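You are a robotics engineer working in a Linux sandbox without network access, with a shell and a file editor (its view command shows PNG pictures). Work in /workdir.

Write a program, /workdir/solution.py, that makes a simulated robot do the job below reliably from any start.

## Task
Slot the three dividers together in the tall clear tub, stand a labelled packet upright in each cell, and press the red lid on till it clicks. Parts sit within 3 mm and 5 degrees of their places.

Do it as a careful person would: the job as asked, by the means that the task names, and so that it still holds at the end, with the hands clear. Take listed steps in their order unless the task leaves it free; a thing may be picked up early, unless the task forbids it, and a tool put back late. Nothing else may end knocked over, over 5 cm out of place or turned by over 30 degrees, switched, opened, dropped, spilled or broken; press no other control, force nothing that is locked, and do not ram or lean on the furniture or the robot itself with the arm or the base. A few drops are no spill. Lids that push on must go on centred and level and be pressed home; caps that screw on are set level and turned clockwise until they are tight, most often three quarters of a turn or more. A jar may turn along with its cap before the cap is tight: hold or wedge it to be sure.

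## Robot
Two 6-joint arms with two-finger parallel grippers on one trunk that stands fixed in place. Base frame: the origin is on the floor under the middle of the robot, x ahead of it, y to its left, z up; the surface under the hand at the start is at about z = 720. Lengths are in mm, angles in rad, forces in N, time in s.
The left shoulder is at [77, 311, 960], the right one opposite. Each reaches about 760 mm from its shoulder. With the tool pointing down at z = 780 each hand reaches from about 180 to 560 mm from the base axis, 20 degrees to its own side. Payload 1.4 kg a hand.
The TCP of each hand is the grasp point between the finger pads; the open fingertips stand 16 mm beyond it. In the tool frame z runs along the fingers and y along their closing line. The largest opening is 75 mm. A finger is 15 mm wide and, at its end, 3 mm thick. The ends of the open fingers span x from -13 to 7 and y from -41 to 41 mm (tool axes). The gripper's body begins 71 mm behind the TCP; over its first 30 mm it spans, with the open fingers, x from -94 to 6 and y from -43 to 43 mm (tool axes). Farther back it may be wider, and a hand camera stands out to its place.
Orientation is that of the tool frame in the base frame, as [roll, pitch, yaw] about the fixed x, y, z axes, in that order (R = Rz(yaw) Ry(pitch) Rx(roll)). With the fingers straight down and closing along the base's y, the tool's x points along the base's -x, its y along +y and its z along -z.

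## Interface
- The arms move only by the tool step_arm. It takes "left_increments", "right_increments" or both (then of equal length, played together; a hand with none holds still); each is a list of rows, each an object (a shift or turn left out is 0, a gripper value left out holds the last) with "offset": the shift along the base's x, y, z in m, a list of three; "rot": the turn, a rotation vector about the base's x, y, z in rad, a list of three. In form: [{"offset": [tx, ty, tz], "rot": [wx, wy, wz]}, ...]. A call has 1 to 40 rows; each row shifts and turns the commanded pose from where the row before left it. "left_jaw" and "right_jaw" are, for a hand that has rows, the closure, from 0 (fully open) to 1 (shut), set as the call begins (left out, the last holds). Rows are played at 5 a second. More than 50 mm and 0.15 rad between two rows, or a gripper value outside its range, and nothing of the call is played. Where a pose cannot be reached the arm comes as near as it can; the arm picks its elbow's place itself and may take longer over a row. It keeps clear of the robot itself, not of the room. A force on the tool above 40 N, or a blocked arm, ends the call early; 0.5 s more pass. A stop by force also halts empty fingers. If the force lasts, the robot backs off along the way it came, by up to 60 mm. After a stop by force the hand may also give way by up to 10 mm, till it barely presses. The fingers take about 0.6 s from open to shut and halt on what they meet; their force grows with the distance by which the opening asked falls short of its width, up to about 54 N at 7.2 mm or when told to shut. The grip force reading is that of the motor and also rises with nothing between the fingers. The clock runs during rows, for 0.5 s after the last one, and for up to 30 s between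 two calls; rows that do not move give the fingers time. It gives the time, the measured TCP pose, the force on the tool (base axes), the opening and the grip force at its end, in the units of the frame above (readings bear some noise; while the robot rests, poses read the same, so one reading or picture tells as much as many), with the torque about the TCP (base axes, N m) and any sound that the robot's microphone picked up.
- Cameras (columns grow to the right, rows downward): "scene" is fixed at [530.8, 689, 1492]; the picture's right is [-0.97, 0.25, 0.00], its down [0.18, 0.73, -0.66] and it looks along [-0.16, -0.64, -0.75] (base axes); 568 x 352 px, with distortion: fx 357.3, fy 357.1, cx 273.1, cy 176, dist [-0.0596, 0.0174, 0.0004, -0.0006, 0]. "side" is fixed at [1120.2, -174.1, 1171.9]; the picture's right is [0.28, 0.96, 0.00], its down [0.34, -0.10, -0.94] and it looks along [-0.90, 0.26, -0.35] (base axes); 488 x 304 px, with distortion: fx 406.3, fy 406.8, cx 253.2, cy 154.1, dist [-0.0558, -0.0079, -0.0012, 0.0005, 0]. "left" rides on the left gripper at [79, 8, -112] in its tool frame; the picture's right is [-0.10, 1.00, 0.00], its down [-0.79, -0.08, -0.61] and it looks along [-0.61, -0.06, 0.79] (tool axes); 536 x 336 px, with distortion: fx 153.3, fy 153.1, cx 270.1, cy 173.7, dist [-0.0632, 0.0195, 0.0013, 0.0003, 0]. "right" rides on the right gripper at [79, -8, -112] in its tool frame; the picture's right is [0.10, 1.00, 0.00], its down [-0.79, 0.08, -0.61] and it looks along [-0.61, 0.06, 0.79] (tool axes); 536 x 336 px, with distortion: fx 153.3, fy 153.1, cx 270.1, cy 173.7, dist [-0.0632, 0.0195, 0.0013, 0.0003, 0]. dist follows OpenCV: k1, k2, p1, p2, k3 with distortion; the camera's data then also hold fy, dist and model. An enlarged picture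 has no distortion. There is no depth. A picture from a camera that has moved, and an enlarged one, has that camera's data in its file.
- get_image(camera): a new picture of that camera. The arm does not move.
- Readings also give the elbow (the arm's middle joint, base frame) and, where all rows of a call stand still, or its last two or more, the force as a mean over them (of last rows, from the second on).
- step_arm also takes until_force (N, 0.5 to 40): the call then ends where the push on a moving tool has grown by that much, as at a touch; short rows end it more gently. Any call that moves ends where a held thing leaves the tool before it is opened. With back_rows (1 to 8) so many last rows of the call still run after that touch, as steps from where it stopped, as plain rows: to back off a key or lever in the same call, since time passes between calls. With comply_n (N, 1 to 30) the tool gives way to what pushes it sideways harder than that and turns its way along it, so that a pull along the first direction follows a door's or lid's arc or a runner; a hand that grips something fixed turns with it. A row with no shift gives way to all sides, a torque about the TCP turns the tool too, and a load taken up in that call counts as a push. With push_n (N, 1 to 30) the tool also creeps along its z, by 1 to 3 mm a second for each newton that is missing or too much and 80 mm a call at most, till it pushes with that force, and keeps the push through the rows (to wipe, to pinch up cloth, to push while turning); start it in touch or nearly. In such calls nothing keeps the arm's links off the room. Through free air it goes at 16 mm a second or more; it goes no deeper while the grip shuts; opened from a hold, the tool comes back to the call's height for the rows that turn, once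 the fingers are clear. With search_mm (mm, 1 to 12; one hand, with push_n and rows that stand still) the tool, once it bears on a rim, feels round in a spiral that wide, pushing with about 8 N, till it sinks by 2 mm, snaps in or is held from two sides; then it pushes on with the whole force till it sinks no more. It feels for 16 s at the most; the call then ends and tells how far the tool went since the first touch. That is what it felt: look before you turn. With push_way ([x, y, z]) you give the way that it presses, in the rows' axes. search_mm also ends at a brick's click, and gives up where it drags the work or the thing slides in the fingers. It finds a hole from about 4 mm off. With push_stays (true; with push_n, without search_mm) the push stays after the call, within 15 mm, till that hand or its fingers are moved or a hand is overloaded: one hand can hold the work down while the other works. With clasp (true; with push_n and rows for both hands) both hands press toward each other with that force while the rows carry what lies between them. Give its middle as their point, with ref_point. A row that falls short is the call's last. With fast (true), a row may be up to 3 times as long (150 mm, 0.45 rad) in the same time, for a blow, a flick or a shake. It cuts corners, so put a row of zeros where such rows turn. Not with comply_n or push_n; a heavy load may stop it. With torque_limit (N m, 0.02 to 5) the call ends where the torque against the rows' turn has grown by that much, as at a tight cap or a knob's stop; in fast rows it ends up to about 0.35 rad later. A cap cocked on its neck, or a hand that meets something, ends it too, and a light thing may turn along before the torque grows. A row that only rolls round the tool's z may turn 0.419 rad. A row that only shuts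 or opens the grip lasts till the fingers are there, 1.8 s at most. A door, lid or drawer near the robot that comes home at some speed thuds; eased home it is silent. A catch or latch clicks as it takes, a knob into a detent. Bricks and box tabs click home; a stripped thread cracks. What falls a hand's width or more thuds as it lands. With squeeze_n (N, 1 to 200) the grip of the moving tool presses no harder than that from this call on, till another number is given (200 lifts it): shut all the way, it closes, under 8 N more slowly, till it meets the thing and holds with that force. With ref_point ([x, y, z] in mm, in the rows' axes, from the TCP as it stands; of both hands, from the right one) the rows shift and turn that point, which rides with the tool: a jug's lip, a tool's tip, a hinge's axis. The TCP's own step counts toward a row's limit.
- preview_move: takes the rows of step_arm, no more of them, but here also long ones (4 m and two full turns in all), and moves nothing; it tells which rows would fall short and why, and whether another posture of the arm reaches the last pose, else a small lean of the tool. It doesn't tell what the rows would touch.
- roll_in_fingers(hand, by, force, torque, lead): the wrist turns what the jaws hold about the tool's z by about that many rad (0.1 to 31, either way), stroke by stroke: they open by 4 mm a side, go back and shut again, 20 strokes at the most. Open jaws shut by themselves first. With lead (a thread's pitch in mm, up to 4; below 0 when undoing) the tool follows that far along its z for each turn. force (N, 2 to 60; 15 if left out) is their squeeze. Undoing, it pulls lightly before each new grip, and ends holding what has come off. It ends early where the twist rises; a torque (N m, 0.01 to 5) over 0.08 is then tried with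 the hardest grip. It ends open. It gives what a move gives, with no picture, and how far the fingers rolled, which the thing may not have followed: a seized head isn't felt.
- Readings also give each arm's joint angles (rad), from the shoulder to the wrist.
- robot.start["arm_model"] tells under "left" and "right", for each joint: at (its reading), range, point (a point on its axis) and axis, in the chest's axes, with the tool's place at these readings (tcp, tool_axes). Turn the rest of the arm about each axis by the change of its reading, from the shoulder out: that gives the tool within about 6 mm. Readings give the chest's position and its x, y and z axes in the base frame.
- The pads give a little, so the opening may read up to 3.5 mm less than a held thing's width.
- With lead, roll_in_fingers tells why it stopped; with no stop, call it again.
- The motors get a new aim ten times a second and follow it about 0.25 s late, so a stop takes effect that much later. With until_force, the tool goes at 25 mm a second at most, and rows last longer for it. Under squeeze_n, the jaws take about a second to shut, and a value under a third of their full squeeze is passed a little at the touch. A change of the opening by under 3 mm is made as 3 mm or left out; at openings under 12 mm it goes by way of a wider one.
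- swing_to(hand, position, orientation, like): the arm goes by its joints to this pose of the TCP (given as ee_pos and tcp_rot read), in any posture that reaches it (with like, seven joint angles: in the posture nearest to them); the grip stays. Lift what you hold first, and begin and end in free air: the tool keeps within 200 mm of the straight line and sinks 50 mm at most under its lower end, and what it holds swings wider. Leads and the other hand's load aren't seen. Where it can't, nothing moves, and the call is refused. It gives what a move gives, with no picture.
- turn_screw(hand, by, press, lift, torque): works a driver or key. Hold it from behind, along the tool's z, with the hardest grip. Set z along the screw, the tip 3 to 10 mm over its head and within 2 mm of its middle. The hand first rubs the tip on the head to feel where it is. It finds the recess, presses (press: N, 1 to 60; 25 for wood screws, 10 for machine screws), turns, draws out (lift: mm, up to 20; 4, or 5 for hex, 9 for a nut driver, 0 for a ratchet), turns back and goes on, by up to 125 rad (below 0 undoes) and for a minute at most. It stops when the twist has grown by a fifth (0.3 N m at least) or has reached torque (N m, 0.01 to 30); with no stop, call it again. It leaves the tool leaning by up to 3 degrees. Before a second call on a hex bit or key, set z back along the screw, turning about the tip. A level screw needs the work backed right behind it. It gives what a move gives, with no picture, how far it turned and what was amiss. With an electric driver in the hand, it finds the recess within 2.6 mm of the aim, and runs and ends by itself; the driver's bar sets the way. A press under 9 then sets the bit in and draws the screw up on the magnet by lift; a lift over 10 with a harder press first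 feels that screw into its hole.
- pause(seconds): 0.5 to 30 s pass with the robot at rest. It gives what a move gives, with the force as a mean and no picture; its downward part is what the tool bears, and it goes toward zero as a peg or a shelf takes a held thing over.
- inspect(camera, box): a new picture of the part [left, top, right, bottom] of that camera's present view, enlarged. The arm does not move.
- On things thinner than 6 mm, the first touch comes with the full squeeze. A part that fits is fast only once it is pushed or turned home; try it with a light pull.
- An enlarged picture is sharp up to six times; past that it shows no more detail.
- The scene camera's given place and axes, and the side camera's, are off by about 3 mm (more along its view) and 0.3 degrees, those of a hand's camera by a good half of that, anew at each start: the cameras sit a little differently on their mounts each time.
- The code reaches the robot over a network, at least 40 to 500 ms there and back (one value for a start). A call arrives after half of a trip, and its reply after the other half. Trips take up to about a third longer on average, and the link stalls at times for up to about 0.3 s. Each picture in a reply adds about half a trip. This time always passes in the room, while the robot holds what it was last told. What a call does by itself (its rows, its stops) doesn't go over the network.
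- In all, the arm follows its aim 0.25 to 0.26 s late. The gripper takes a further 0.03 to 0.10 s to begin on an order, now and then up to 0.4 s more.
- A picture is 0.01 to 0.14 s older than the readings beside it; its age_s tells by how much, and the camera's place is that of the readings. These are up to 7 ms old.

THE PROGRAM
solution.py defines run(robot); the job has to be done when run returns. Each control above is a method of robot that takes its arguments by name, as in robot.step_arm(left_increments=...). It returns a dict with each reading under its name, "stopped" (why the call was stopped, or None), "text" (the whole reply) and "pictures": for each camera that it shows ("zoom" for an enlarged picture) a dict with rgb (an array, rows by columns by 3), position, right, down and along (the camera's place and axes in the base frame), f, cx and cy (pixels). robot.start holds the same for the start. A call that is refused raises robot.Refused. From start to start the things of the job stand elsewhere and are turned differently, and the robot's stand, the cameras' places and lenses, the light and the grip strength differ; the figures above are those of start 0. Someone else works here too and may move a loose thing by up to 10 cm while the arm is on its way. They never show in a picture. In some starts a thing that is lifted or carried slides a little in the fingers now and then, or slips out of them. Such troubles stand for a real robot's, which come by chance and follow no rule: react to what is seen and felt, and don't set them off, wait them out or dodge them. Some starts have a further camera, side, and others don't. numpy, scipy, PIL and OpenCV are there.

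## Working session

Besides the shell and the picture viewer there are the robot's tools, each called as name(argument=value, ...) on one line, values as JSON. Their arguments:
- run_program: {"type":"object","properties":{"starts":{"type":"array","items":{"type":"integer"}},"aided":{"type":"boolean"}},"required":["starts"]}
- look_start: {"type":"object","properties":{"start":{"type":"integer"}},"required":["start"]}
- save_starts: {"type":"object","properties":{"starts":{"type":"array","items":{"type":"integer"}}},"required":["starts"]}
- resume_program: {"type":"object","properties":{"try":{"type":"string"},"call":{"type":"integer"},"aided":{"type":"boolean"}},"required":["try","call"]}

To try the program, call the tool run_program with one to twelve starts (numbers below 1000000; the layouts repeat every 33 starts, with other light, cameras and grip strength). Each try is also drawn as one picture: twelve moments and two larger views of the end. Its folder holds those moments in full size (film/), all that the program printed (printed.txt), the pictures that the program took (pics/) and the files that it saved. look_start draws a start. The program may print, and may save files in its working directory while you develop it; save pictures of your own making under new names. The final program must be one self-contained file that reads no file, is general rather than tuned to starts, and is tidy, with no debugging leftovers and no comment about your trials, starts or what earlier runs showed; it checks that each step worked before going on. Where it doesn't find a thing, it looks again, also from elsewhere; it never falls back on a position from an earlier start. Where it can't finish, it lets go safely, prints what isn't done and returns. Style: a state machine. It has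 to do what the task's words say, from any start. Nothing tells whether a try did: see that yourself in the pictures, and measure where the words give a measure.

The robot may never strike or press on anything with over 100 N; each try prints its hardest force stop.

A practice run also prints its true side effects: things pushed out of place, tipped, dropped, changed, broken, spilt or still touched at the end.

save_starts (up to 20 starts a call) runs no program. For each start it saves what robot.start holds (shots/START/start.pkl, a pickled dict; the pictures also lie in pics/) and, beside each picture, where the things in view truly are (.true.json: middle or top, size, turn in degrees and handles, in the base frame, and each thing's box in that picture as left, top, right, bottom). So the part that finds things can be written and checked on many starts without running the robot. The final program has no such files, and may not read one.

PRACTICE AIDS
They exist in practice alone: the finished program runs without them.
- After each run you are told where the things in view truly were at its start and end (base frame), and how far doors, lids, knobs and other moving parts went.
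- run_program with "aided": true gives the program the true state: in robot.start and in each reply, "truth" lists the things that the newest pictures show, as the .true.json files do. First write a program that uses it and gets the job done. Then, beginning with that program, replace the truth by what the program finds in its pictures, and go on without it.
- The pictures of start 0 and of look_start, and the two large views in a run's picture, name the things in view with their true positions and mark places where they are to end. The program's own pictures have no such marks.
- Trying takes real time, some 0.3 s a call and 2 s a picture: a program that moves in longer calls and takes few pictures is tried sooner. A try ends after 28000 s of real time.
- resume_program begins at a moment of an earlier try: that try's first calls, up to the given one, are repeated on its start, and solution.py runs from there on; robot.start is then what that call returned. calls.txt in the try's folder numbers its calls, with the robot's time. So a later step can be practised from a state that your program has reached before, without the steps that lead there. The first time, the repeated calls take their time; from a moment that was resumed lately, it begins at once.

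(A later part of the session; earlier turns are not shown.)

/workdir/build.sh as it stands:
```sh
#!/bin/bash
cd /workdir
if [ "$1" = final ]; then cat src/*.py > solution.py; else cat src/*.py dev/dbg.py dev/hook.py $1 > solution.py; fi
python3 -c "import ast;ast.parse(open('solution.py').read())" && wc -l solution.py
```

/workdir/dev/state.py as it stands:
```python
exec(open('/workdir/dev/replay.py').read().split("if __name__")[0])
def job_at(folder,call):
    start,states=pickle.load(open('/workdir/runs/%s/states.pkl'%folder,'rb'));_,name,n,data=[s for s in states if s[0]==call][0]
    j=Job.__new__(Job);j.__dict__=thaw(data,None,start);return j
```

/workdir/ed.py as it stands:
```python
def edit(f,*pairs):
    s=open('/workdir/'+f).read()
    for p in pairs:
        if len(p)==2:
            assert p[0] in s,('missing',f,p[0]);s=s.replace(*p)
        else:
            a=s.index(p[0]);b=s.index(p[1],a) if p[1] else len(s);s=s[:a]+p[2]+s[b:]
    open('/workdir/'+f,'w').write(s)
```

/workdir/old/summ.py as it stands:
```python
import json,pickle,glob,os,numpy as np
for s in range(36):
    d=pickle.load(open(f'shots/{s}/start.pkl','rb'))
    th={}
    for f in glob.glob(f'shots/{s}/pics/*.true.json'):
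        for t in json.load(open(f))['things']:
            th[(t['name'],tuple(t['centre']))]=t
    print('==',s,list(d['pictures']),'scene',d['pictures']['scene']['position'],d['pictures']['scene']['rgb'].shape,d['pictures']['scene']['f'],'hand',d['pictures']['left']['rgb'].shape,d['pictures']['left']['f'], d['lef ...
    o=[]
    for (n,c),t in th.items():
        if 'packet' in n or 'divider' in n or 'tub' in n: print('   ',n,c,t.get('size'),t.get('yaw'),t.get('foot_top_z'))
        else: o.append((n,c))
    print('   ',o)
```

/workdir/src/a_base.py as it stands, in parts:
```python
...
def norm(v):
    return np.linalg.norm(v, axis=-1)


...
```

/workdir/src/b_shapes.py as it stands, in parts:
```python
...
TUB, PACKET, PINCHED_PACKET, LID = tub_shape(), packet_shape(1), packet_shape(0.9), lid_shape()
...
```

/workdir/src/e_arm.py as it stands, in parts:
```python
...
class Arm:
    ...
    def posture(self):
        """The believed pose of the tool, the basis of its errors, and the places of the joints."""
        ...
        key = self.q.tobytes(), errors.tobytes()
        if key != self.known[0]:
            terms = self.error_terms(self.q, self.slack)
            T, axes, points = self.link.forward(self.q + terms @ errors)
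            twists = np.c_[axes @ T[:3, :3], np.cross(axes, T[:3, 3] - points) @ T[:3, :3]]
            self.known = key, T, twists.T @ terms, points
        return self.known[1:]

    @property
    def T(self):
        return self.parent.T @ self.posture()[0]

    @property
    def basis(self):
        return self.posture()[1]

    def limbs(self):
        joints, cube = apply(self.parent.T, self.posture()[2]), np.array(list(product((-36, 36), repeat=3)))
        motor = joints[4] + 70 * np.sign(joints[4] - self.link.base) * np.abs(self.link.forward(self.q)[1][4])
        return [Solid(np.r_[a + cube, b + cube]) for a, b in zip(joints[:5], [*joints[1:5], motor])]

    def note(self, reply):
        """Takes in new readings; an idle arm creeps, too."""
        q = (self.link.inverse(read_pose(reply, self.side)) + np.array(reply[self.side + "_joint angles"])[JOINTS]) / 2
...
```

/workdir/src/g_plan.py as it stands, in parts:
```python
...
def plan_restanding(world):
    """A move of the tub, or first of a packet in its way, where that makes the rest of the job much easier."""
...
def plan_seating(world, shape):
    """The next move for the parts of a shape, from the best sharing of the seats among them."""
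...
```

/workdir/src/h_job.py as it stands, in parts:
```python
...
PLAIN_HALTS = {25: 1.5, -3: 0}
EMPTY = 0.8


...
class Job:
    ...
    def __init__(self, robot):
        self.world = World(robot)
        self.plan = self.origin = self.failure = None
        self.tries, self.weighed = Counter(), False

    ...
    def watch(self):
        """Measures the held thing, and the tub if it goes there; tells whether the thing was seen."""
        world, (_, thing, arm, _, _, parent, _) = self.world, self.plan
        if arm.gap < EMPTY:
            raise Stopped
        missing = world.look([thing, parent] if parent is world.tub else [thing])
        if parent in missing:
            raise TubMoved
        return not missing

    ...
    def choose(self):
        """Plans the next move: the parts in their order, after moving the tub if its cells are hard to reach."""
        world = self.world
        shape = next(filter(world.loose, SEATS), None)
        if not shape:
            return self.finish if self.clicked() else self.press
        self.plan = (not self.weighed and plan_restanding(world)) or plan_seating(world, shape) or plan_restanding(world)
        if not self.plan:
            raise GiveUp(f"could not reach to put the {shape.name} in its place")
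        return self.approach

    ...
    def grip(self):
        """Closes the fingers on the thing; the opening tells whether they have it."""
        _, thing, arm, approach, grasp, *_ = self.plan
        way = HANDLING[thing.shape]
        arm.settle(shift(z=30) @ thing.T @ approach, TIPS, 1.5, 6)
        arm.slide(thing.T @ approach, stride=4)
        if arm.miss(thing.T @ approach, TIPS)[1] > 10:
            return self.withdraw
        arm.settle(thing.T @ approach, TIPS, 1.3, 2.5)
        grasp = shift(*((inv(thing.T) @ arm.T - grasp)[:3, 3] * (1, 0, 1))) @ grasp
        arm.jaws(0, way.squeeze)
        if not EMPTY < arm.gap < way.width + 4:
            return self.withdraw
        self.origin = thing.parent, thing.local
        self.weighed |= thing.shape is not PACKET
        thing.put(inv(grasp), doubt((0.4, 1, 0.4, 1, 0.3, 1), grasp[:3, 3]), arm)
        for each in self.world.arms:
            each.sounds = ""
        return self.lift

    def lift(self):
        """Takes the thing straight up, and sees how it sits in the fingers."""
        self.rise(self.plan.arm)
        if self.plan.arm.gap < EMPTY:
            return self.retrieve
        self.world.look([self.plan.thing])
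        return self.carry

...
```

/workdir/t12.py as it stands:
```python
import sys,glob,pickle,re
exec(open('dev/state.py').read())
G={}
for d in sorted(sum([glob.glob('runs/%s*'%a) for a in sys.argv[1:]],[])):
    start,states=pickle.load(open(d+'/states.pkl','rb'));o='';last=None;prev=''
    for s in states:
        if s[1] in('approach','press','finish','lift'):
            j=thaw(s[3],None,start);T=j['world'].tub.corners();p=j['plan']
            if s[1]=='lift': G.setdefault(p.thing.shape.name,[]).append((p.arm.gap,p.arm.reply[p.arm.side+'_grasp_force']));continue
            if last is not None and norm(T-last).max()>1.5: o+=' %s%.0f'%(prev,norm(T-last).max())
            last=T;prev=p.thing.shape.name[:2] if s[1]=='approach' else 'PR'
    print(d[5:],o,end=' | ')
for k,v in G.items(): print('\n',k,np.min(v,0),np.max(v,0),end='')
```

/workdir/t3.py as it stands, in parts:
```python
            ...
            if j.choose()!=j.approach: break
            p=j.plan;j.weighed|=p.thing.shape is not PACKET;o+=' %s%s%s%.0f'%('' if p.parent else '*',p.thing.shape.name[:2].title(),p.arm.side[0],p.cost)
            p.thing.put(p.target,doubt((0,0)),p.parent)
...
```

```bash
cd /workdir && cp -r src old/src_025 && python3 - <<'E'
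from ed import edit
edit('src/e_arm.py',
('''    @property
    def basis(self):
        return self.posture()[1]
''','''    @property
    def basis(self):
        return self.posture()[1]

    @property
    def gripping(self):
        return self.gap > 0.8 and self.reply[self.side + "_grasp_force"] > 4
'''))
edit('src/h_job.py',
('EMPTY = 0.8\n',''),
('        if arm.gap < EMPTY:\n            raise Stopped','        if not arm.gripping:\n            raise Stopped'),
('if not EMPTY < arm.gap < way.width + 4:','if not arm.gripping or arm.gap > way.width + 4:'),
('if self.plan.arm.gap < EMPTY:','if not self.plan.arm.gripping:'),
('"""Closes the fingers on the thing; the opening tells whether they have it."""','"""Closes the fingers on the thing; their opening and force tell whether they have it."""'),
('self.tries, self.weighed = Counter(), False','self.tries, self.handy_spot = Counter(), np.zeros(3)'),
('        self.weighed |= thing.shape is not PACKET\n',''),
('''        self.plan = (not self.weighed and plan_restanding(world)) or plan_seating(world, shape) or plan_restanding(world)
''','''        self.plan = plan_restanding(world) if norm(world.tub.T[:3, 3] - self.handy_spot) > 20 else None
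        if not self.plan:
            self.handy_spot = world.tub.T[:3, 3]
            self.plan = plan_seating(world, shape) or plan_restanding(world)
'''))
edit('t3.py',('j.weighed|=p.thing.shape is not PACKET;',''))
E
grep -n "EMPTY\|weighed" src/*.py dev/*.py *.py | grep -v solution; ./build.sh; cat dev/env.py; cat truth.py; (time python3 t3.py 3 > t3_3.txt) 2>&1 | tail -3; cat t3_3.txt
```

```text
1703 solution.py
import glob
for f in sorted(glob.glob('/workdir/src/*.py'))+['/workdir/dev/dbg.py']: exec(compile(open(f).read(),f,'exec'))
"""true misfit of every part in the tub frame at the end of aided runs"""
import sys,glob,pickle,numpy as np,math
S={'short divider':[(0,0)],'long divider':[(0,19.5),(0,-19.5)],'red tub lid':[(0,0)],'yellow label packet':[(x,y) for x in(-35.75,35.75) for y in(-39,0,39)]}
Z={'short divider':756,'long divider':756,'red tub lid':827,'yellow label packet':768}
A=[]
for d in sorted(sum([glob.glob('runs/%s*'%a) for a in sys.argv[1:]],[])):
    log=pickle.load(open(d+'/log.pkl','rb'));T={}
    for e in log[::-1]:
        if e and e[0]=='inspect':
            for t in e[2].get('truth') or []: T[t['name'],tuple(t['centre'])]=t
        elif T: break
    T=list(T.values());tub=[t for t in T if t['name']=='tall clear tub']
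    if not tub: print(d,'no truth');continue
    tub=tub[0];c=np.mean([t['centre'][:2] for t in T if t['name'] in('tall clear tub','red tub lid','short divider','long divider') and np.hypot(*np.subtract(t['centre'],tub['centre'])[:2])<25],0)
    yaw=tub['yaw']+np.mean([(t['yaw']-tub['yaw']+45)%90-45 for t in T if t['name'] in('tall clear tub','red tub lid','short divider','long divider')]) if 'yaw' in tub else 0
    a=math.radians(yaw);R=np.array([[math.cos(a),math.sin(a)],[-math.sin(a),math.cos(a)]]);o=''
    for t in T:
        if t['name'] in S:
            p=R@(np.array(t['centre'][:2])-c);k=min(S[t['name']],key=lambda s:np.hypot(*(p-s)));e=(p-k)*np.where(np.array(k)<0,-1,1);dz=t['centre'][2]-Z[t['name']]
            if 'packet' in t['name']: A.append(e);o+=' %.1f'%np.hypot(*e)
            if np.hypot(*e)>2.9 or dz or (t.get('tilt') or 0)>3: o+='<<%s %s dz %s tilt %s>>'%(t['name'],e.round(1),dz,t.get('tilt'))
    print(d[5:],o)
A=np.array(A);print(len(A),'mean',A.mean(0).round(2),'std',A.std(0).round(2))
real	5m33.511s
user	5m20.477s
sys	0m12.339s
 0 Shl3 Lol1 Lol1 Par0 Par0 Par1 Par1 Par1 Par3 Lil1 8.1s
 1 Shr0 Lor0 Lor0 Par0 Par0 Par0 Par0 Par0 Par0 Lir1 10.0s
 2 Shr0 Lor0 Lol1 Par0 Par0 Par0 Par0 Par1 Par2 Lil1 6.3s
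 3 Shr0 Lor0 Lor0 Par0 Par0 Par0 Par0 Par1 Par1 Lil0 8.3s
 4 Shr3 Lor1 Lol2 Par0 Par0 Par0 Par0 Par1 Par1 Lil4 6.8s
 5 Shl0 Lol0 Lol0 Par0 Par0 Pal0 Par0 Par3 Par5 Lil0 4.2s
 6 *Tur20 Shr0 Lor0 Lor0 Par0 Par0 Par1 Par1 Par1 Par2 Lil4 18.8s
 7 Shr0 Lor0 Lor0 Par0 Par0 Par0 Par0 Par0 Par0 Lil2 6.9s
 8 *Tur18 Shr0 Lor0 Lor1 Par0 Par0 Par0 Par0 Par2 Par3 Lil1 18.9s
 9 *Tur20 Shr0 Lor0 Lor0 Par0 Par0 Par0 Par1 Par1 Par3 Lil2 18.3s
10 Shl0 Lol0 Lol0 Par0 Pal0 Par0 Pal0 Par1 Par4 Lil0 5.9s
11 Shl0 Lor1 Lol1 Par0 Par0 Par0 Par1 Par1 Par1 Lil2 7.0s
12 *Tul30 Shl2 Lol1 Lol1 Pal0 Pal1 Par1 Pal2 Pal3 Par4 Lil1 17.4s
13 Shl3 Lol2 Lor3 Par0 Par0 Par0 Par1 Par2 Par3 Lil2 7.6s
14 Shr1 Lor1 Lor1 Par0 Par0 Par1 Par1 Par3 Par3 *Lil3 Lir1 5.5s
15 Shl1 Lol1 Lor1 Par0 Par0 Par0 Par0 Par0 Par1 Lil1 7.3s
16 Shr0 Lor0 Lor0 Par0 Par0 Par0 Par1 Par3 Pal7 *Lil0 Lir0 4.9s
17 *Tur19 Shr0 Lor0 Lor1 Par0 Par0 Par1 Par1 Par1 Par2 Lil2 10.8s
18 Shl1 Lor1 Lor2 Par0 Par0 Par0 Par0 Par0 Par1 Lil4 6.9s
19 Shr0 Lor1 Lor2 Par0 Par1 Par1 Par1 Par3 Par5 *Lil1 Lir0 6.0s
20 Shl1 Lol0 Lol1 Par0 Par0 Par0 Par0 Par1 Par3 Lil0 9.1s
21 Shl0 Lol0 Lor0 Par0 Par0 Par0 Par0 Par0 Par0 Lil0 8.1s
22 Shl0 Lol0 Lol0 Par0 Par0 Par0 Par0 Par0 Par4 Lil0 6.7s
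23 Shr0 Lor0 Lor0 Par0 Par0 Par0 Par2 Par3 Par5 *Lil5 Lir4 4.3s
24 Shl0 Lol0 Lol1 Par0 Par0 Par0 Par0 Par1 Pal2 Lil0 7.8s
25 Shl0 Lol0 Lol1 Pal0 Par1 Par1 Par3 Pal5 Par6 Lil0 3.5s
26 *Tur23 Shl2 Lol1 Lol1 Par0 Par0 Par1 Par1 Pal2 Par3 Lil1 12.3s
27 *Tur24 Shr0 Lor0 Lor0 Par0 Par0 Par0 Par1 Par1 Par4 *Lil0 Lir0 16.2s
28 *Tur13 Shl0 Lol0 Lol0 Par0 Par0 Par0 Par0 Pal1 Par1 Lil0 19.0s
29 Shr0 Lor0 Lor0 Par0 Par0 Par0 Par0 Par0 Par0 Lir3 6.3s
30 *Par0 *Tur29 Shl3 Lol1 Lol2 Par0 Par0 Par1 Par1 Par1 Par5 Lil1 28.9s
31 *Tur26 Shl1 Lol0 Lol1 Par0 Par0 Par0 Par0 Par1 Pal10 Lil0 18.4s
32 Shr0 Lor0 Lor0 Par0 Par0 Par0 Par0 Par0 Par1 Lil2 5.8s
```

run_program(starts=[100,101,102,103,104,105,106,107,108,109,110,111], aided=true)

```text
start 100: the program ran to its end; ended at 684 s after 545 calls; force stops 0; side effects: none; picture: runs/026_start100/film.png
truly, at the start (base frame, mm): tall clear tub middle [318.0, -206.0, 770.0], turned -67.0 degrees; short divider middle [371.0, -33.0, 766.0], turned -7.0 degrees; long divider middle [374.0, -5.0, 766.0], turned -7.0 degrees; long divider middle [368.0, -61.0, 766.0], turned -7.0 degrees; yellow label packet middle [363.0, -406.0, 764.0], turned -73.0 degrees; yellow label packet middle [519.0, -166.0, 764.0], turned -91.0 degrees; yellow label packet middle [424.0, -361.0, 764.0], turned -109.0 degrees; yellow label packet middle [261.0, -371.0, 764.0], turned 74.0 degrees; yellow label packet middle [438.0, -264.0, 764.0], turned -83.0 degrees; yellow label packet middle [469.0, -447.0, 764.0], turned 136.0 degrees; red tub lid middle [402.0, 136.0, 736.0], turned -122.0 degrees; divider rest middle [371.0, -33.0, 734.0], turned -97.0 degrees; flour scoop middle [550.0, -330.0, 736.0], turned -86.0 degrees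; small zip bag middle [530.0, 42.0, 722.0]; small zip bag middle [532.0, -68.0, 722.0]; small zip bag middle [535.0, 152.0, 722.0]
truly, at the end (base frame, mm): tall clear tub middle [319.0, -206.0, 770.0], turned -67.0 degrees; short divider middle [319.0, -206.0, 756.0], turned 23.0 degrees; long divider middle [336.0, -198.0, 756.0], turned -67.0 degrees; long divider middle [300.0, -213.0, 756.0], turned -67.0 degrees; yellow label packet middle [297.0, -254.0, 768.0], turned 113.0 degrees; yellow label packet middle [305.0, -174.0, 768.0], turned -67.0 degrees; yellow label packet middle [341.0, -159.0, 768.0], turned 114.0 degrees; yellow label packet middle [335.0, -239.0, 768.0], turned 114.0 degrees; yellow label packet middle [270.0, -190.0, 768.0], turned 114.0 degrees; yellow label packet middle [371.0, -224.0, 768.0], turned -67.0 degrees; red tub lid middle [319.0, -206.0, 827.0], turned 113.0 degrees; flour scoop middle [550.0, -330.0, 736.0], turned -86.0 degrees; clear tub middle [601.0, 439.0, 747.0], turned -90.0 degrees; small zip bag middle [535.0, 152.0, 722.0]; divider rest middle [371.0, -33.0, 734.0], turned -97.0 degrees
truly, parts that move: kitchen scale tare button slides from 0 (shut) to 2 (open) mm: -0 at the start, -0 to -0 on the way, -0 at the end
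PRESS c528 965s
   TEXT 536 heard: snap
Done: three dividers and six packets are in the tub, and the lid has clicked home.
END c545 1000s

start 101: the program ran to its end; ended at 813 s after 552 calls; force stops 0; side effects: none; picture: runs/026_start101/film.png
truly, at the start (base frame, mm): tall clear tub middle [432.0, -92.0, 770.0], turned -88.0 degrees; short divider middle [414.0, 60.0, 766.0], turned -14.0 degrees; long divider middle [420.0, 87.0, 766.0], turned -14.0 degrees; long divider middle [407.0, 32.0, 766.0], turned -14.0 degrees; yellow label packet middle [305.0, -34.0, 764.0], turned 117.0 degrees; yellow label packet middle [434.0, -366.0, 764.0], turned 8.0 degrees; yellow label packet middle [319.0, -218.0, 764.0], turned -42.0 degrees; yellow label packet middle [515.0, -333.0, 764.0], turned 41.0 degrees; yellow label packet middle [593.0, -60.0, 764.0], turned -168.0 degrees; yellow label packet middle [410.0, -274.0, 764.0], turned 86.0 degrees; red tub lid middle [421.0, 322.0, 736.0], turned 169.0 degrees; divider rest middle [414.0, 60.0, 734.0], turned -104.0 degrees; small zip bag middle [580.0, 142.0, 722.0]; small zip bag middle [582.0, 32.0, 722.0]; small zip bag middle [585.0, 252.0, 722.0]; torn zip bag middle [676.0, 142.0, 722.0]
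truly, at the end (base frame, mm): tall clear tub middle [432.0, -93.0, 770.0], turned -88.0 degrees; short divider middle [432.0, -92.0, 756.0], turned 2.0 degrees; long divider middle [412.0, -93.0, 756.0], turned -88.0 degrees; long divider middle [451.0, -91.0, 756.0], turned 92.0 degrees; yellow label packet middle [391.0, -58.0, 768.0], turned 92.0 degrees; yellow label packet middle [433.0, -128.0, 768.0], turned 91.0 degrees; yellow label packet middle [393.0, -128.0, 768.0], turned 91.0 degrees; yellow label packet middle [470.0, -56.0, 768.0], turned 92.0 degrees; yellow label packet middle [431.0, -57.0, 768.0], turned -87.0 degrees; yellow label packet middle [472.0, -125.0, 768.0], turned 92.0 degrees; red tub lid middle [432.0, -93.0, 827.0], turned 92.0 degrees; small zip bag middle [585.0, 252.0, 722.0]; divider rest middle [413.0, 59.0, 734.0], turned -104.0 degrees; flour scoop middle [600.0, -230.0, 736.0], turned -86.0 degrees
truly, parts that move: kitchen scale tare button slides from 0 (shut) to 2 (open) mm: -0 at the start, -0 to -0 on the way, -0 at the end
PRESS c532 1080s
   TEXT 544 heard: snap
Done: three dividers and six packets are in the tub, and the lid has clicked home.
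END c552 1131s

start 102: the program ran to its end; ended at 856 s after 579 calls; force stops 0; side effects: none; picture: runs/026_start102/film.png
truly, at the start (base frame, mm): tall clear tub middle [426.0, -84.0, 770.0], turned -75.0 degrees; short divider middle [400.0, 58.0, 766.0], turned 0.0 degrees; long divider middle [400.0, 86.0, 766.0], turned 0.0 degrees; long divider middle [401.0, 30.0, 766.0], turned 0.0 degrees; yellow label packet middle [338.0, -213.0, 764.0], turned 151.0 degrees; yellow label packet middle [324.0, -282.0, 764.0], turned 38.0 degrees; yellow label packet middle [399.0, -279.0, 764.0], turned -88.0 degrees; yellow label packet middle [510.0, -226.0, 764.0], turned 55.0 degrees; yellow label packet middle [408.0, -359.0, 764.0], turned -170.0 degrees; yellow label packet middle [296.0, -110.0, 764.0], turned 37.0 degrees; red tub lid middle [403.0, 269.0, 736.0], turned 33.0 degrees; flour scoop middle [600.0, -230.0, 736.0], turned -86.0 degrees; divider rest middle [400.0, 58.0, 734.0], turned -90.0 degrees; kitchen scale tare button middle [674.0, -115.0, 739.0], slid to -0.0 (shut 0.0, open 2.0); small zip bag middle [585.0, 252.0, 722.0]; small zip bag middle [582.0, 32.0, 722.0]
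truly, at the end (base frame, mm): tall clear tub middle [425.0, -81.0, 770.0], turned -75.0 degrees; short divider middle [425.0, -81.0, 756.0], turned 15.0 degrees; long divider middle [405.0, -86.0, 756.0], turned 105.0 degrees; long divider middle [443.0, -76.0, 756.0], turned 105.0 degrees; yellow label packet middle [378.0, -57.0, 768.0], turned -75.0 degrees; yellow label packet middle [455.0, -37.0, 768.0], turned 105.0 degrees; yellow label packet middle [416.0, -45.0, 768.0], turned -76.0 degrees; yellow label packet middle [473.0, -105.0, 768.0], turned 105.0 degrees; yellow label packet middle [397.0, -125.0, 768.0], turned -76.0 degrees; yellow label packet middle [434.0, -114.0, 768.0], turned 103.0 degrees; red tub lid middle [425.0, -81.0, 827.0], turned -75.0 degrees; divider rest middle [400.0, 58.0, 734.0], turned -90.0 degrees; small zip bag middle [585.0, 252.0, 722.0]; flour scoop middle [600.0, -230.0, 736.0], turned -86.0 degrees
truly, parts that move: kitchen scale tare button slides from 0 (shut) to 2 (open) mm: -0 at the start, -0 to -0 on the way, -0 at the end
PRESS c560 1134s
   TEXT 571 heard: snap
Done: three dividers and six packets are in the tub, and the lid has clicked home.
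END c579 1179s

start 103: the program ran to its end; ended at 940 s after 687 calls; force stops 0; side effects: none; picture: runs/026_start103/film.png
truly, at the start (base frame, mm): tall clear tub middle [483.0, -111.0, 770.0], turned -176.0 degrees; short divider middle [513.0, 35.0, 766.0], turned -15.0 degrees; long divider middle [521.0, 62.0, 766.0], turned -15.0 degrees; long divider middle [506.0, 8.0, 766.0], turned -15.0 degrees; yellow label packet middle [353.0, -233.0, 764.0], turned -72.0 degrees; yellow label packet middle [373.0, -331.0, 764.0], turned 77.0 degrees; yellow label packet middle [361.0, -125.0, 764.0], turned 62.0 degrees; yellow label packet middle [429.0, -240.0, 764.0], turned -135.0 degrees; yellow label packet middle [524.0, -264.0, 764.0], turned 123.0 degrees; yellow label packet middle [442.0, -318.0, 764.0], turned 32.0 degrees; red tub lid middle [465.0, 206.0, 736.0], turned -113.0 degrees; divider rest middle [513.0, 35.0, 734.0], turned -105.0 degrees; small zip bag middle [630.0, 142.0, 722.0]; small zip bag middle [632.0, 32.0, 722.0]; small zip bag middle [635.0, 252.0, 722.0]
truly, at the end (base frame, mm): tall clear tub middle [485.0, -112.0, 770.0], turned -177.0 degrees; short divider middle [485.0, -112.0, 756.0], turned 93.0 degrees; long divider middle [484.0, -92.0, 756.0], turned 2.0 degrees; long divider middle [485.0, -131.0, 756.0], turned 3.0 degrees; yellow label packet middle [521.0, -111.0, 768.0], turned -178.0 degrees; yellow label packet middle [522.0, -150.0, 768.0], turned 2.0 degrees; yellow label packet middle [447.0, -75.0, 768.0], turned 3.0 degrees; yellow label packet middle [450.0, -152.0, 768.0], turned -177.0 degrees; yellow label packet middle [518.0, -71.0, 768.0], turned -177.0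 degrees; yellow label packet middle [450.0, -113.0, 768.0], turned 3.0 degrees; red tub lid middle [485.0, -112.0, 827.0], turned -177.0 degrees
truly, parts that move: kitchen scale tare button slides from 0 (shut) to 2 (open) mm: -0 at the start, -0 to -0 on the way, -0 at the end
PRESS c666 1270s
   TEXT 678 heard: snap
Done: three dividers and six packets are in the tub, and the lid has clicked home.
END c687 1322s

start 104: the program ran to its end; ended at 856 s after 574 calls; force stops 0; side effects: none; picture: runs/026_start104/film.png
truly, at the start (base frame, mm): tall clear tub middle [423.0, -42.0, 770.0], turned 0.0 degrees; short divider middle [461.0, 98.0, 766.0], turned 2.0 degrees; long divider middle [460.0, 126.0, 766.0], turned 2.0 degrees; long divider middle [462.0, 70.0, 766.0], turned 2.0 degrees; yellow label packet middle [351.0, 121.0, 764.0], turned -89.0 degrees; yellow label packet middle [535.0, -69.0, 764.0], turned 97.0 degrees; yellow label packet middle [393.0, -269.0, 764.0], turned 33.0 degrees; yellow label packet middle [497.0, -267.0, 764.0], turned -11.0 degrees; yellow label packet middle [583.0, 22.0, 765.0], turned -110.0 degrees; yellow label packet middle [489.0, -177.0, 764.0], turned -122.0 degrees; red tub lid middle [440.0, 250.0, 736.0], turned 90.0 degrees; divider rest middle [461.0, 98.0, 734.0], turned -88.0 degrees
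truly, at the end (base frame, mm): tall clear tub middle [417.0, -40.0, 770.0], turned 0.0 degrees; short divider middle [417.0, -40.0, 756.0], turned -89.0 degrees; long divider middle [417.0, -20.0, 756.0], turned 0.0 degrees; long divider middle [418.0, -59.0, 756.0], turned 0.0 degrees; yellow label packet middle [381.0, 1.0, 768.0], turned 0.0 degrees; yellow label packet middle [452.0, 0.0, 768.0], turned 0.0 degrees; yellow label packet middle [381.0, -40.0, 768.0], turned 0.0 degrees; yellow label packet middle [382.0, -80.0, 768.0], turned 1.0 degrees; yellow label packet middle [451.0, -39.0, 768.0], turned -179.0 degrees; yellow label packet middle [452.0, -77.0, 768.0], turned -180.0 degrees; red tub lid middle [417.0, -40.0, 827.0], turned 1.0 degrees; divider rest middle [461.0, 97.0, 734.0], turned -88.0 degrees
truly, parts that move: kitchen scale tare button slides from 0 (shut) to 2 (open) mm: -0 at the start, -0 to -0 on the way, -0 at the end
   TEXT 507 heard: thud
RECOVER c507 1008s
RETRIEVE c507 1008s
PRESS c553 1086s
   TEXT 565 heard: snap
Done: three dividers and six packets are in the tub, and the lid has clicked home.
END c574 1141s

start 105: the program ran to its end; ended at 978 s after 598 calls; force stops 0; side effects: none; picture: runs/026_start105/film.png
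truly, at the start (base frame, mm): tall clear tub middle [520.0, -137.0, 770.0], turned -79.0 degrees; short divider middle [442.0, 8.0, 766.0], turned -6.0 degrees; long divider middle [445.0, 36.0, 766.0], turned -6.0 degrees; long divider middle [439.0, -20.0, 766.0], turned -6.0 degrees; yellow label packet middle [529.0, -250.0, 764.0], turned 179.0 degrees; yellow label packet middle [400.0, -137.0, 764.0], turned -142.0 degrees; yellow label packet middle [387.0, -368.0, 764.0], turned 84.0 degrees; yellow label packet middle [447.0, -384.0, 764.0], turned -93.0 degrees; yellow label packet middle [565.0, -380.0, 764.0], turned 24.0 degrees; yellow label packet middle [445.0, -278.0, 764.0], turned 138.0 degrees; red tub lid middle [536.0, 209.0, 738.0], turned -20.0 degrees; divider rest middle [442.0, 8.0, 734.0], turned -96.0 degrees; flour scoop middle [650.0, -280.0, 736.0], turned -86.0 degrees
truly, at the end (base frame, mm): tall clear tub middle [529.0, -136.0, 770.0], turned -16.0 degrees; short divider middle [530.0, -136.0, 756.0], turned 74.0 degrees; long divider middle [535.0, -117.0, 756.0], turned -16.0 degrees; long divider middle [524.0, -154.0, 756.0], turned -16.0 degrees; yellow label packet middle [564.0, -145.0, 768.0], turned 164.0 degrees; yellow label packet middle [485.0, -163.0, 768.0], turned 164.0 degrees; yellow label packet middle [496.0, -125.0, 768.0], turned -16.0 degrees; yellow label packet middle [507.0, -88.0, 768.0], turned -16.0 degrees; yellow label packet middle [554.0, -184.0, 768.0], turned -16.0 degrees; yellow label packet middle [575.0, -108.0, 768.0], turned 164.0 degrees; red tub lid middle [529.0, -136.0, 827.0], turned -16.0 degrees
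truly, parts that move: kitchen scale tare button slides from 0 (shut) to 2 (open) mm: -0 at the start, -0 to -0 on the way, -0 at the end
PRESS c577 1255s
   TEXT 589 heard: snap
Done: three dividers and six packets are in the tub, and the lid has clicked home.
END c598 1311s

start 106: the program ran to its end; ended at 797 s after 557 calls; force stops 0; side effects: none; picture: runs/026_start106/film.png
truly, at the start (base frame, mm): tall clear tub middle [401.0, -151.0, 770.0], turned 75.0 degrees; short divider middle [441.0, 13.0, 766.0], turned 1.0 degrees; long divider middle [441.0, 41.0, 766.0], turned 1.0 degrees; long divider middle [442.0, -15.0, 766.0], turned 1.0 degrees; yellow label packet middle [360.0, -356.0, 764.0], turned -96.0 degrees; yellow label packet middle [307.0, -299.0, 764.0], turned -70.0 degrees; yellow label packet middle [527.0, -80.0, 764.0], turned 50.0 degrees; yellow label packet middle [483.0, -353.0, 764.0], turned 107.0 degrees; yellow label packet middle [499.0, -280.0, 764.0], turned 179.0 degrees; yellow label packet middle [515.0, -189.0, 764.0], turned -107.0 degrees; red tub lid middle [490.0, 238.0, 736.0], turned 64.0 degrees; divider rest middle [441.0, 13.0, 734.0], turned -89.0 degrees; flour scoop middle [600.0, -280.0, 736.0], turned -86.0 degrees; clear tub middle [651.0, 489.0, 747.0], turned -90.0 degrees; small zip bag middle [596.0, 197.0, 722.0]; small zip bag middle [583.0, -18.0, 722.0]
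truly, at the end (base frame, mm): tall clear tub middle [397.0, -154.0, 770.0], turned 76.0 degrees; short divider middle [397.0, -154.0, 756.0], turned -14.0 degrees; long divider middle [378.0, -150.0, 756.0], turned 76.0 degrees; long divider middle [416.0, -159.0, 756.0], turned 76.0 degrees; yellow label packet middle [425.0, -199.0, 768.0], turned -105.0 degrees; yellow label packet middle [368.0, -110.0, 768.0], turned 76.0 degrees; yellow label packet middle [389.0, -190.0, 768.0], turned 75.0 degrees; yellow label packet middle [351.0, -181.0, 768.0], turned -104.0 degrees; yellow label packet middle [444.0, -129.0, 768.0], turned -104.0 degrees; yellow label packet middle [406.0, -120.0, 768.0], turned -104.0 degrees; red tub lid middle [397.0, -154.0, 827.0], turned -104.0 degrees; flour scoop middle [600.0, -280.0, 736.0], turned -86.0 degrees
truly, parts that move: kitchen scale tare button slides from 0 (shut) to 2 (open) mm: -0 at the start, -0 to -0 on the way, -0 at the end
PRESS c538 1064s
   TEXT 549 heard: snap
Done: three dividers and six packets are in the tub, and the lid has clicked home.
END c557 1108s

start 107: the program ran to its end; ended at 854 s after 594 calls; force stops 0; side effects: none; picture: runs/026_start107/film.png
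truly, at the start (base frame, mm): tall clear tub middle [521.0, -98.0, 770.0], turned -97.0 degrees; short divider middle [447.0, 61.0, 766.0], turned 14.0 degrees; long divider middle [440.0, 88.0, 766.0], turned 14.0 degrees; long divider middle [453.0, 33.0, 766.0], turned 14.0 degrees; yellow label packet middle [359.0, -68.0, 764.0], turned -64.0 degrees; yellow label packet middle [435.0, -230.0, 764.0], turned 114.0 degrees; yellow label packet middle [358.0, -288.0, 764.0], turned 95.0 degrees; yellow label packet middle [457.0, -323.0, 764.0], turned 54.0 degrees; yellow label packet middle [572.0, -249.0, 764.0], turned -102.0 degrees; yellow label packet middle [519.0, -316.0, 764.0], turned 85.0 degrees; red tub lid middle [544.0, 241.0, 738.0], turned 36.0 degrees; divider rest middle [447.0, 61.0, 734.0], turned -76.0 degrees; flour scoop middle [650.0, -230.0, 736.0], turned -86.0 degrees
truly, at the end (base frame, mm): tall clear tub middle [458.0, -125.0, 770.0], turned 150.0 degrees; short divider middle [458.0, -125.0, 756.0], turned 61.0 degrees; long divider middle [468.0, -108.0, 756.0], turned -30.0 degrees; long divider middle [449.0, -141.0, 756.0], turned -29.0 degrees; yellow label packet middle [427.0, -106.0, 768.0], turned 150.0 degrees; yellow label packet middle [408.0, -140.0, 768.0], turned 150.0 degrees; yellow label packet middle [445.0, -73.0, 768.0], turned -28.0 degrees; yellow label packet middle [471.0, -175.0, 768.0], turned -30.0 degrees; yellow label packet middle [508.0, -108.0, 768.0], turned 150.0 degrees; yellow label packet middle [490.0, -141.0, 768.0], turned -30.0 degrees; red tub lid middle [458.0, -125.0, 827.0], turned -30.0 degrees; divider rest middle [447.0, 61.0, 734.0], turned -76.0 degrees
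truly, parts that move: kitchen scale tare button slides from 0 (shut) to 2 (open) mm: -0 at the start, -0 to -0 on the way, -0 at the end
PRESS c573 1146s
   TEXT 585 heard: snap
Done: three dividers and six packets are in the tub, and the lid has clicked home.
END c594 1197s

start 108: the program ran to its end; ended at 857 s after 616 calls; force stops 0; side effects: none; picture: runs/026_start108/film.png
truly, at the start (base frame, mm): tall clear tub middle [513.0, -121.0, 770.0], turned -75.0 degrees; short divider middle [443.0, 37.0, 766.0], turned 16.0 degrees; long divider middle [435.0, 64.0, 766.0], turned 16.0 degrees; long divider middle [451.0, 10.0, 766.0], turned 16.0 degrees; yellow label packet middle [398.0, -342.0, 764.0], turned 116.0 degrees; yellow label packet middle [529.0, -351.0, 764.0], turned -7.0 degrees; yellow label packet middle [375.0, -268.0, 764.0], turned -30.0 degrees; yellow label packet middle [380.0, -121.0, 764.0], turned -68.0 degrees; yellow label packet middle [554.0, -263.0, 764.0], turned -101.0 degrees; yellow label packet middle [613.0, -406.0, 764.0], turned 14.0 degrees; red tub lid middle [453.0, 242.0, 736.0], turned -30.0 degrees; divider rest middle [443.0, 37.0, 734.0], turned -74.0 degrees; flour scoop middle [650.0, -280.0, 736.0], turned -86.0 degrees
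truly, at the end (base frame, mm): tall clear tub middle [497.0, -121.0, 770.0], turned -15.0 degrees; short divider middle [497.0, -121.0, 756.0], turned 75.0 degrees; long divider middle [501.0, -102.0, 756.0], turned -15.0 degrees; long divider middle [492.0, -139.0, 756.0], turned -15.0 degrees; yellow label packet middle [463.0, -112.0, 768.0], turned 165.0 degrees; yellow label packet middle [473.0, -73.0, 768.0], turned -16.0 degrees; yellow label packet middle [521.0, -168.0, 768.0], turned -16.0 degrees; yellow label packet middle [451.0, -149.0, 768.0], turned 165.0 degrees; yellow label packet middle [541.0, -93.0, 768.0], turned 165.0 degrees; yellow label packet middle [533.0, -131.0, 768.0], turned -16.0 degrees; red tub lid middle [497.0, -121.0, 827.0], turned -15.0 degrees
truly, parts that move: kitchen scale tare button slides from 0 (shut) to 2 (open) mm: -0 at the start, -0 to -0 on the way, -0 at the end
PRESS c594 1154s
   TEXT 607 heard: snap
Done: three dividers and six packets are in the tub, and the lid has clicked home.
END c616 1209s

start 109: the program ran to its end; ended at 761 s after 568 calls; force stops 0; side effects: none; picture: runs/026_start109/film.png
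truly, at the start (base frame, mm): tall clear tub middle [410.0, 3.0, 770.0], turned -84.0 degrees; short divider middle [451.0, 158.0, 766.0], turned -1.0 degrees; long divider middle [452.0, 186.0, 766.0], turned -1.0 degrees; long divider middle [450.0, 130.0, 766.0], turned -1.0 degrees; yellow label packet middle [333.0, 161.0, 764.0], turned 14.0 degrees; yellow label packet middle [430.0, -189.0, 764.0], turned 57.0 degrees; yellow label packet middle [357.0, -179.0, 764.0], turned -168.0 degrees; yellow label packet middle [319.0, -294.0, 764.0], turned -159.0 degrees; yellow label packet middle [596.0, 2.0, 764.0], turned 64.0 degrees; yellow label packet middle [303.0, -108.0, 764.0], turned 121.0 degrees; red tub lid middle [524.0, 306.0, 738.0], turned -82.0 degrees; divider rest middle [451.0, 158.0, 734.0], turned -91.0 degrees; small zip bag middle [580.0, 79.0, 722.0]
truly, at the end (base frame, mm): tall clear tub middle [403.0, 3.0, 770.0], turned -83.0 degrees; short divider middle [403.0, 3.0, 756.0], turned 7.0 degrees; long divider middle [384.0, 1.0, 756.0], turned -83.0 degrees; long divider middle [423.0, 6.0, 756.0], turned -83.0 degrees; yellow label packet middle [361.0, 34.0, 768.0], turned -84.0 degrees; yellow label packet middle [369.0, -36.0, 768.0], turned 96.0 degrees; yellow label packet middle [409.0, -31.0, 768.0], turned -84.0 degrees; yellow label packet middle [448.0, -27.0, 768.0], turned -84.0 degrees; yellow label packet middle [400.0, 39.0, 768.0], turned 97.0 degrees; yellow label packet middle [440.0, 44.0, 768.0], turned 96.0 degrees; red tub lid middle [403.0, 3.0, 827.0], turned 97.0 degrees; divider rest middle [451.0, 158.0, 734.0], turned -91.0 degrees; small zip bag middle [593.0, 301.0, 722.0]; small zip bag middle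 [562.0, 176.0, 722.0]
truly, parts that move: kitchen scale tare button slides from 0 (shut) to 2 (open) mm: -0 at the start, -0 to -0 on the way, -0 at the end
PRESS c551 1026s
   TEXT 559 heard: snap
Done: three dividers and six packets are in the tub, and the lid has clicked home.
END c568 1058s

start 110: the program ran to its end; ended at 935 s after 560 calls; force stops 0; side effects: none; picture: runs/026_start110/film.png
truly, at the start (base frame, mm): tall clear tub middle [466.0, -37.0, 770.0], turned -110.0 degrees; short divider middle [437.0, 122.0, 766.0], turned 0.0 degrees; long divider middle [437.0, 150.0, 766.0], turned 0.0 degrees; long divider middle [437.0, 94.0, 766.0], turned 0.0 degrees; yellow label packet middle [315.0, -131.0, 764.0], turned -153.0 degrees; yellow label packet middle [322.0, 19.0, 764.0], turned 149.0 degrees; yellow label packet middle [329.0, -309.0, 764.0], turned 127.0 degrees; yellow label packet middle [429.0, -267.0, 764.0], turned 61.0 degrees; yellow label packet middle [472.0, -192.0, 764.0], turned -155.0 degrees; yellow label packet middle [338.0, -230.0, 764.0], turned -166.0 degrees; red tub lid middle [403.0, 365.0, 736.0], turned -132.0 degrees; divider rest middle [437.0, 122.0, 734.0], turned -90.0 degrees; small zip bag middle [585.0, 302.0, 722.0]
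truly, at the end (base frame, mm): tall clear tub middle [464.0, -35.0, 770.0], turned -111.0 degrees; short divider middle [464.0, -35.0, 756.0], turned -21.0 degrees; long divider middle [446.0, -28.0, 756.0], turned -111.0 degrees; long divider middle [483.0, -41.0, 756.0], turned 69.0 degrees; yellow label packet middle [439.0, 12.0, 768.0], turned -110.0 degrees; yellow label packet middle [476.0, -2.0, 768.0], turned -110.0 degrees; yellow label packet middle [414.0, -55.0, 768.0], turned -110.0 degrees; yellow label packet middle [488.0, -83.0, 768.0], turned 70.0 degrees; yellow label packet middle [452.0, -69.0, 768.0], turned -110.0 degrees; yellow label packet middle [513.0, -16.0, 768.0], turned -110.0 degrees; red tub lid middle [464.0, -35.0, 827.0], turned 69.0 degrees; divider rest middle [437.0, 122.0, 734.0], turned -89.0 degrees; small zip bag middle [585.0, 302.0, 722.0]
truly, parts that move: kitchen scale tare button slides from 0 (shut) to 2 (open) mm: -0 at the start, -0 to -0 on the way, -0 at the end
PRESS c540 1187s
   TEXT 551 heard: snap
Done: three dividers and six packets are in the tub, and the lid has clicked home.
END c560 1236s

start 111: the program ran to its end; ended at 1013 s after 685 calls; force stops 0; side effects: none; picture: runs/026_start111/film.png
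truly, at the start (base frame, mm): tall clear tub middle [549.0, -18.0, 770.0], turned -101.0 degrees; short divider middle [525.0, 149.0, 766.0], turned 2.0 degrees; long divider middle [524.0, 177.0, 766.0], turned 2.0 degrees; long divider middle [526.0, 121.0, 766.0], turned 2.0 degrees; yellow label packet middle [409.0, 129.0, 764.0], turned 169.0 degrees; yellow label packet middle [426.0, -136.0, 764.0], turned -12.0 degrees; yellow label packet middle [503.0, -172.0, 764.0], turned -136.0 degrees; yellow label packet middle [408.0, 56.0, 764.0], turned -101.0 degrees; yellow label packet middle [425.0, -211.0, 764.0], turned -12.0 degrees; yellow label packet middle [437.0, -31.0, 764.0], turned -72.0 degrees; red tub lid middle [581.0, 285.0, 738.0], turned -7.0 degrees; divider rest middle [525.0, 149.0, 734.0], turned -88.0 degrees
truly, at the end (base frame, mm): tall clear tub middle [537.0, 17.0, 770.0], turned -166.0 degrees; short divider middle [538.0, 17.0, 756.0], turned -76.0 degrees; long divider middle [533.0, 36.0, 756.0], turned 14.0 degrees; long divider middle [543.0, -2.0, 756.0], turned 14.0 degrees; yellow label packet middle [494.0, 48.0, 768.0], turned -166.0 degrees; yellow label packet middle [572.0, 27.0, 768.0], turned 14.0 degrees; yellow label packet middle [502.0, 10.0, 768.0], turned -166.0 degrees; yellow label packet middle [582.0, -13.0, 768.0], turned -166.0 degrees; yellow label packet middle [511.0, -28.0, 768.0], turned 14.0 degrees; yellow label packet middle [563.0, 64.0, 768.0], turned 14.0 degrees; red tub lid middle [537.0, 17.0, 827.0], turned 14.0 degrees; divider rest middle [525.0, 149.0, 734.0], turned -88.0 degrees
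truly, parts that move: kitchen scale tare button slides from 0 (shut) to 2 (open) mm: -0 at the start, -0 to -0 on the way, -0 at the end
PRESS c668 1380s
   TEXT 676 heard: snap
Done: three dividers and six packets are in the tub, and the lid has clicked home.
END c685 1411s
```

```bash
cd /workdir; python3 truth.py 026; python3 t12.py 026 2>&1 | tail -30; cat summ.py | head -30; du -sh runs; df -h . | tail -1
```

```text
026_start100  0.3 1.2 1.4 2.4 2.3 2.6
026_start101  0.6 0.1 1.8 0.8 0.6 1.8
026_start102  0.5 2.1 1.6 1.5 1.0 1.5
026_start103  1.1 1.1 0.4 1.1 0.6 1.1
026_start104  2.1 0.9 0.5 1.0 2.0 2.0
026_start105  0.7 0.8 1.4 1.3 1.3 0.5
026_start106  1.4 0.2 1.3 1.6 0.5 0.6
026_start107  1.1 1.1 1.4 1.7 0.8 1.6
026_start108  0.9 1.1 0.4 1.2 0.8 1.9
026_start109  0.9 1.0 1.9 1.8 1.2 2.5
026_start110  1.7 1.2 1.3 0.9 1.0 0.7
026_start111  1.9 1.4 1.9 0.9 2.0 0.5
72 mean [-0.12  0.19] std [0.88 1.  ]
026_start100  sh2
026_start101 
026_start102  lo3
026_start103  sh2 lo6 li2
026_start104  sh3 lo2 lo2
026_start105  tu103 lo2 lo6
026_start106  sh3 lo4
026_start107  tu207 lo2
026_start108  tu110
026_start109  sh2 lo2 li4
026_start110  sh3 lo2 lo2
026_start111  tu135 lo2 lo10

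 short divider [ 1.9 51.9] [ 2.1 60. ]

 long divider [ 1.9 50.9] [ 2.2 59.9]

 packet [1.7 7.8] [ 3.1 34.7]

 lid [0. 0.] [13.5 38.3]

 tub [ 2.1 56.4] [ 2.3 59.8]
import sys,re,glob,numpy as np
for d in sorted(sum([glob.glob('runs/%s*'%a if '_' not in a else 'runs/'+a) for a in sys.argv[1:]],[])):
    t=open(d+'/full.txt').read();o=''
    for blk in re.split(r'\n(?=APPROACH)',t)[1:]:
        m=re.match(r'APPROACH c(\d+) \d+s (\w+).*? (left|right) cost ([\d.]+).* to \[(.*)\]',blk)
        sl=[np.array(x.split(),float) for x in re.findall(r'slid \[(.*?)\]',blk)]
        mf=re.findall(r'misfit \[(.*?)\]',blk.split('PRESS')[0]);mf=np.array(mf[-1].split(),float) if mf else np.zeros(6)
        o+=' %s%s@%s'%(m[2][:2].title(),m[3][0],m[1])+(':%.1f'%np.hypot(*mf[3:5]) if 'CHECK' in blk else ':--')
        if sl and (np.abs(np.array(sl)).max(0)>[4,3,3,4.5,2,5]).any(): o+='S%d/%d'%(np.abs(np.array(sl))[:,:3].max(),np.abs(np.array(sl))[:,3:].max())
        for k,c,n in('MISSING','M',0),('INSERT','I',1),('BLOCKED','B',0),('RETRIEVE','R',0),('STOPPED','!',0),('candidates','F',0):
            if blk.count(k)>n: o+=c+str(blk.count(k))
    s=np.array(re.findall(r'settle \S+ \S+ -> (\S+) \S+ in (\d)',t),float)
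    print(d[5:],o,'| settle',int(s[:,1].sum()) if len(s) else '',int((s[:,1]==5).sum()) if len(s) else '',re.findall(r'Done|Not finished.*|Traceback',t))
15G	runs
/dev/vda        252G   16G   66G  20% /
```

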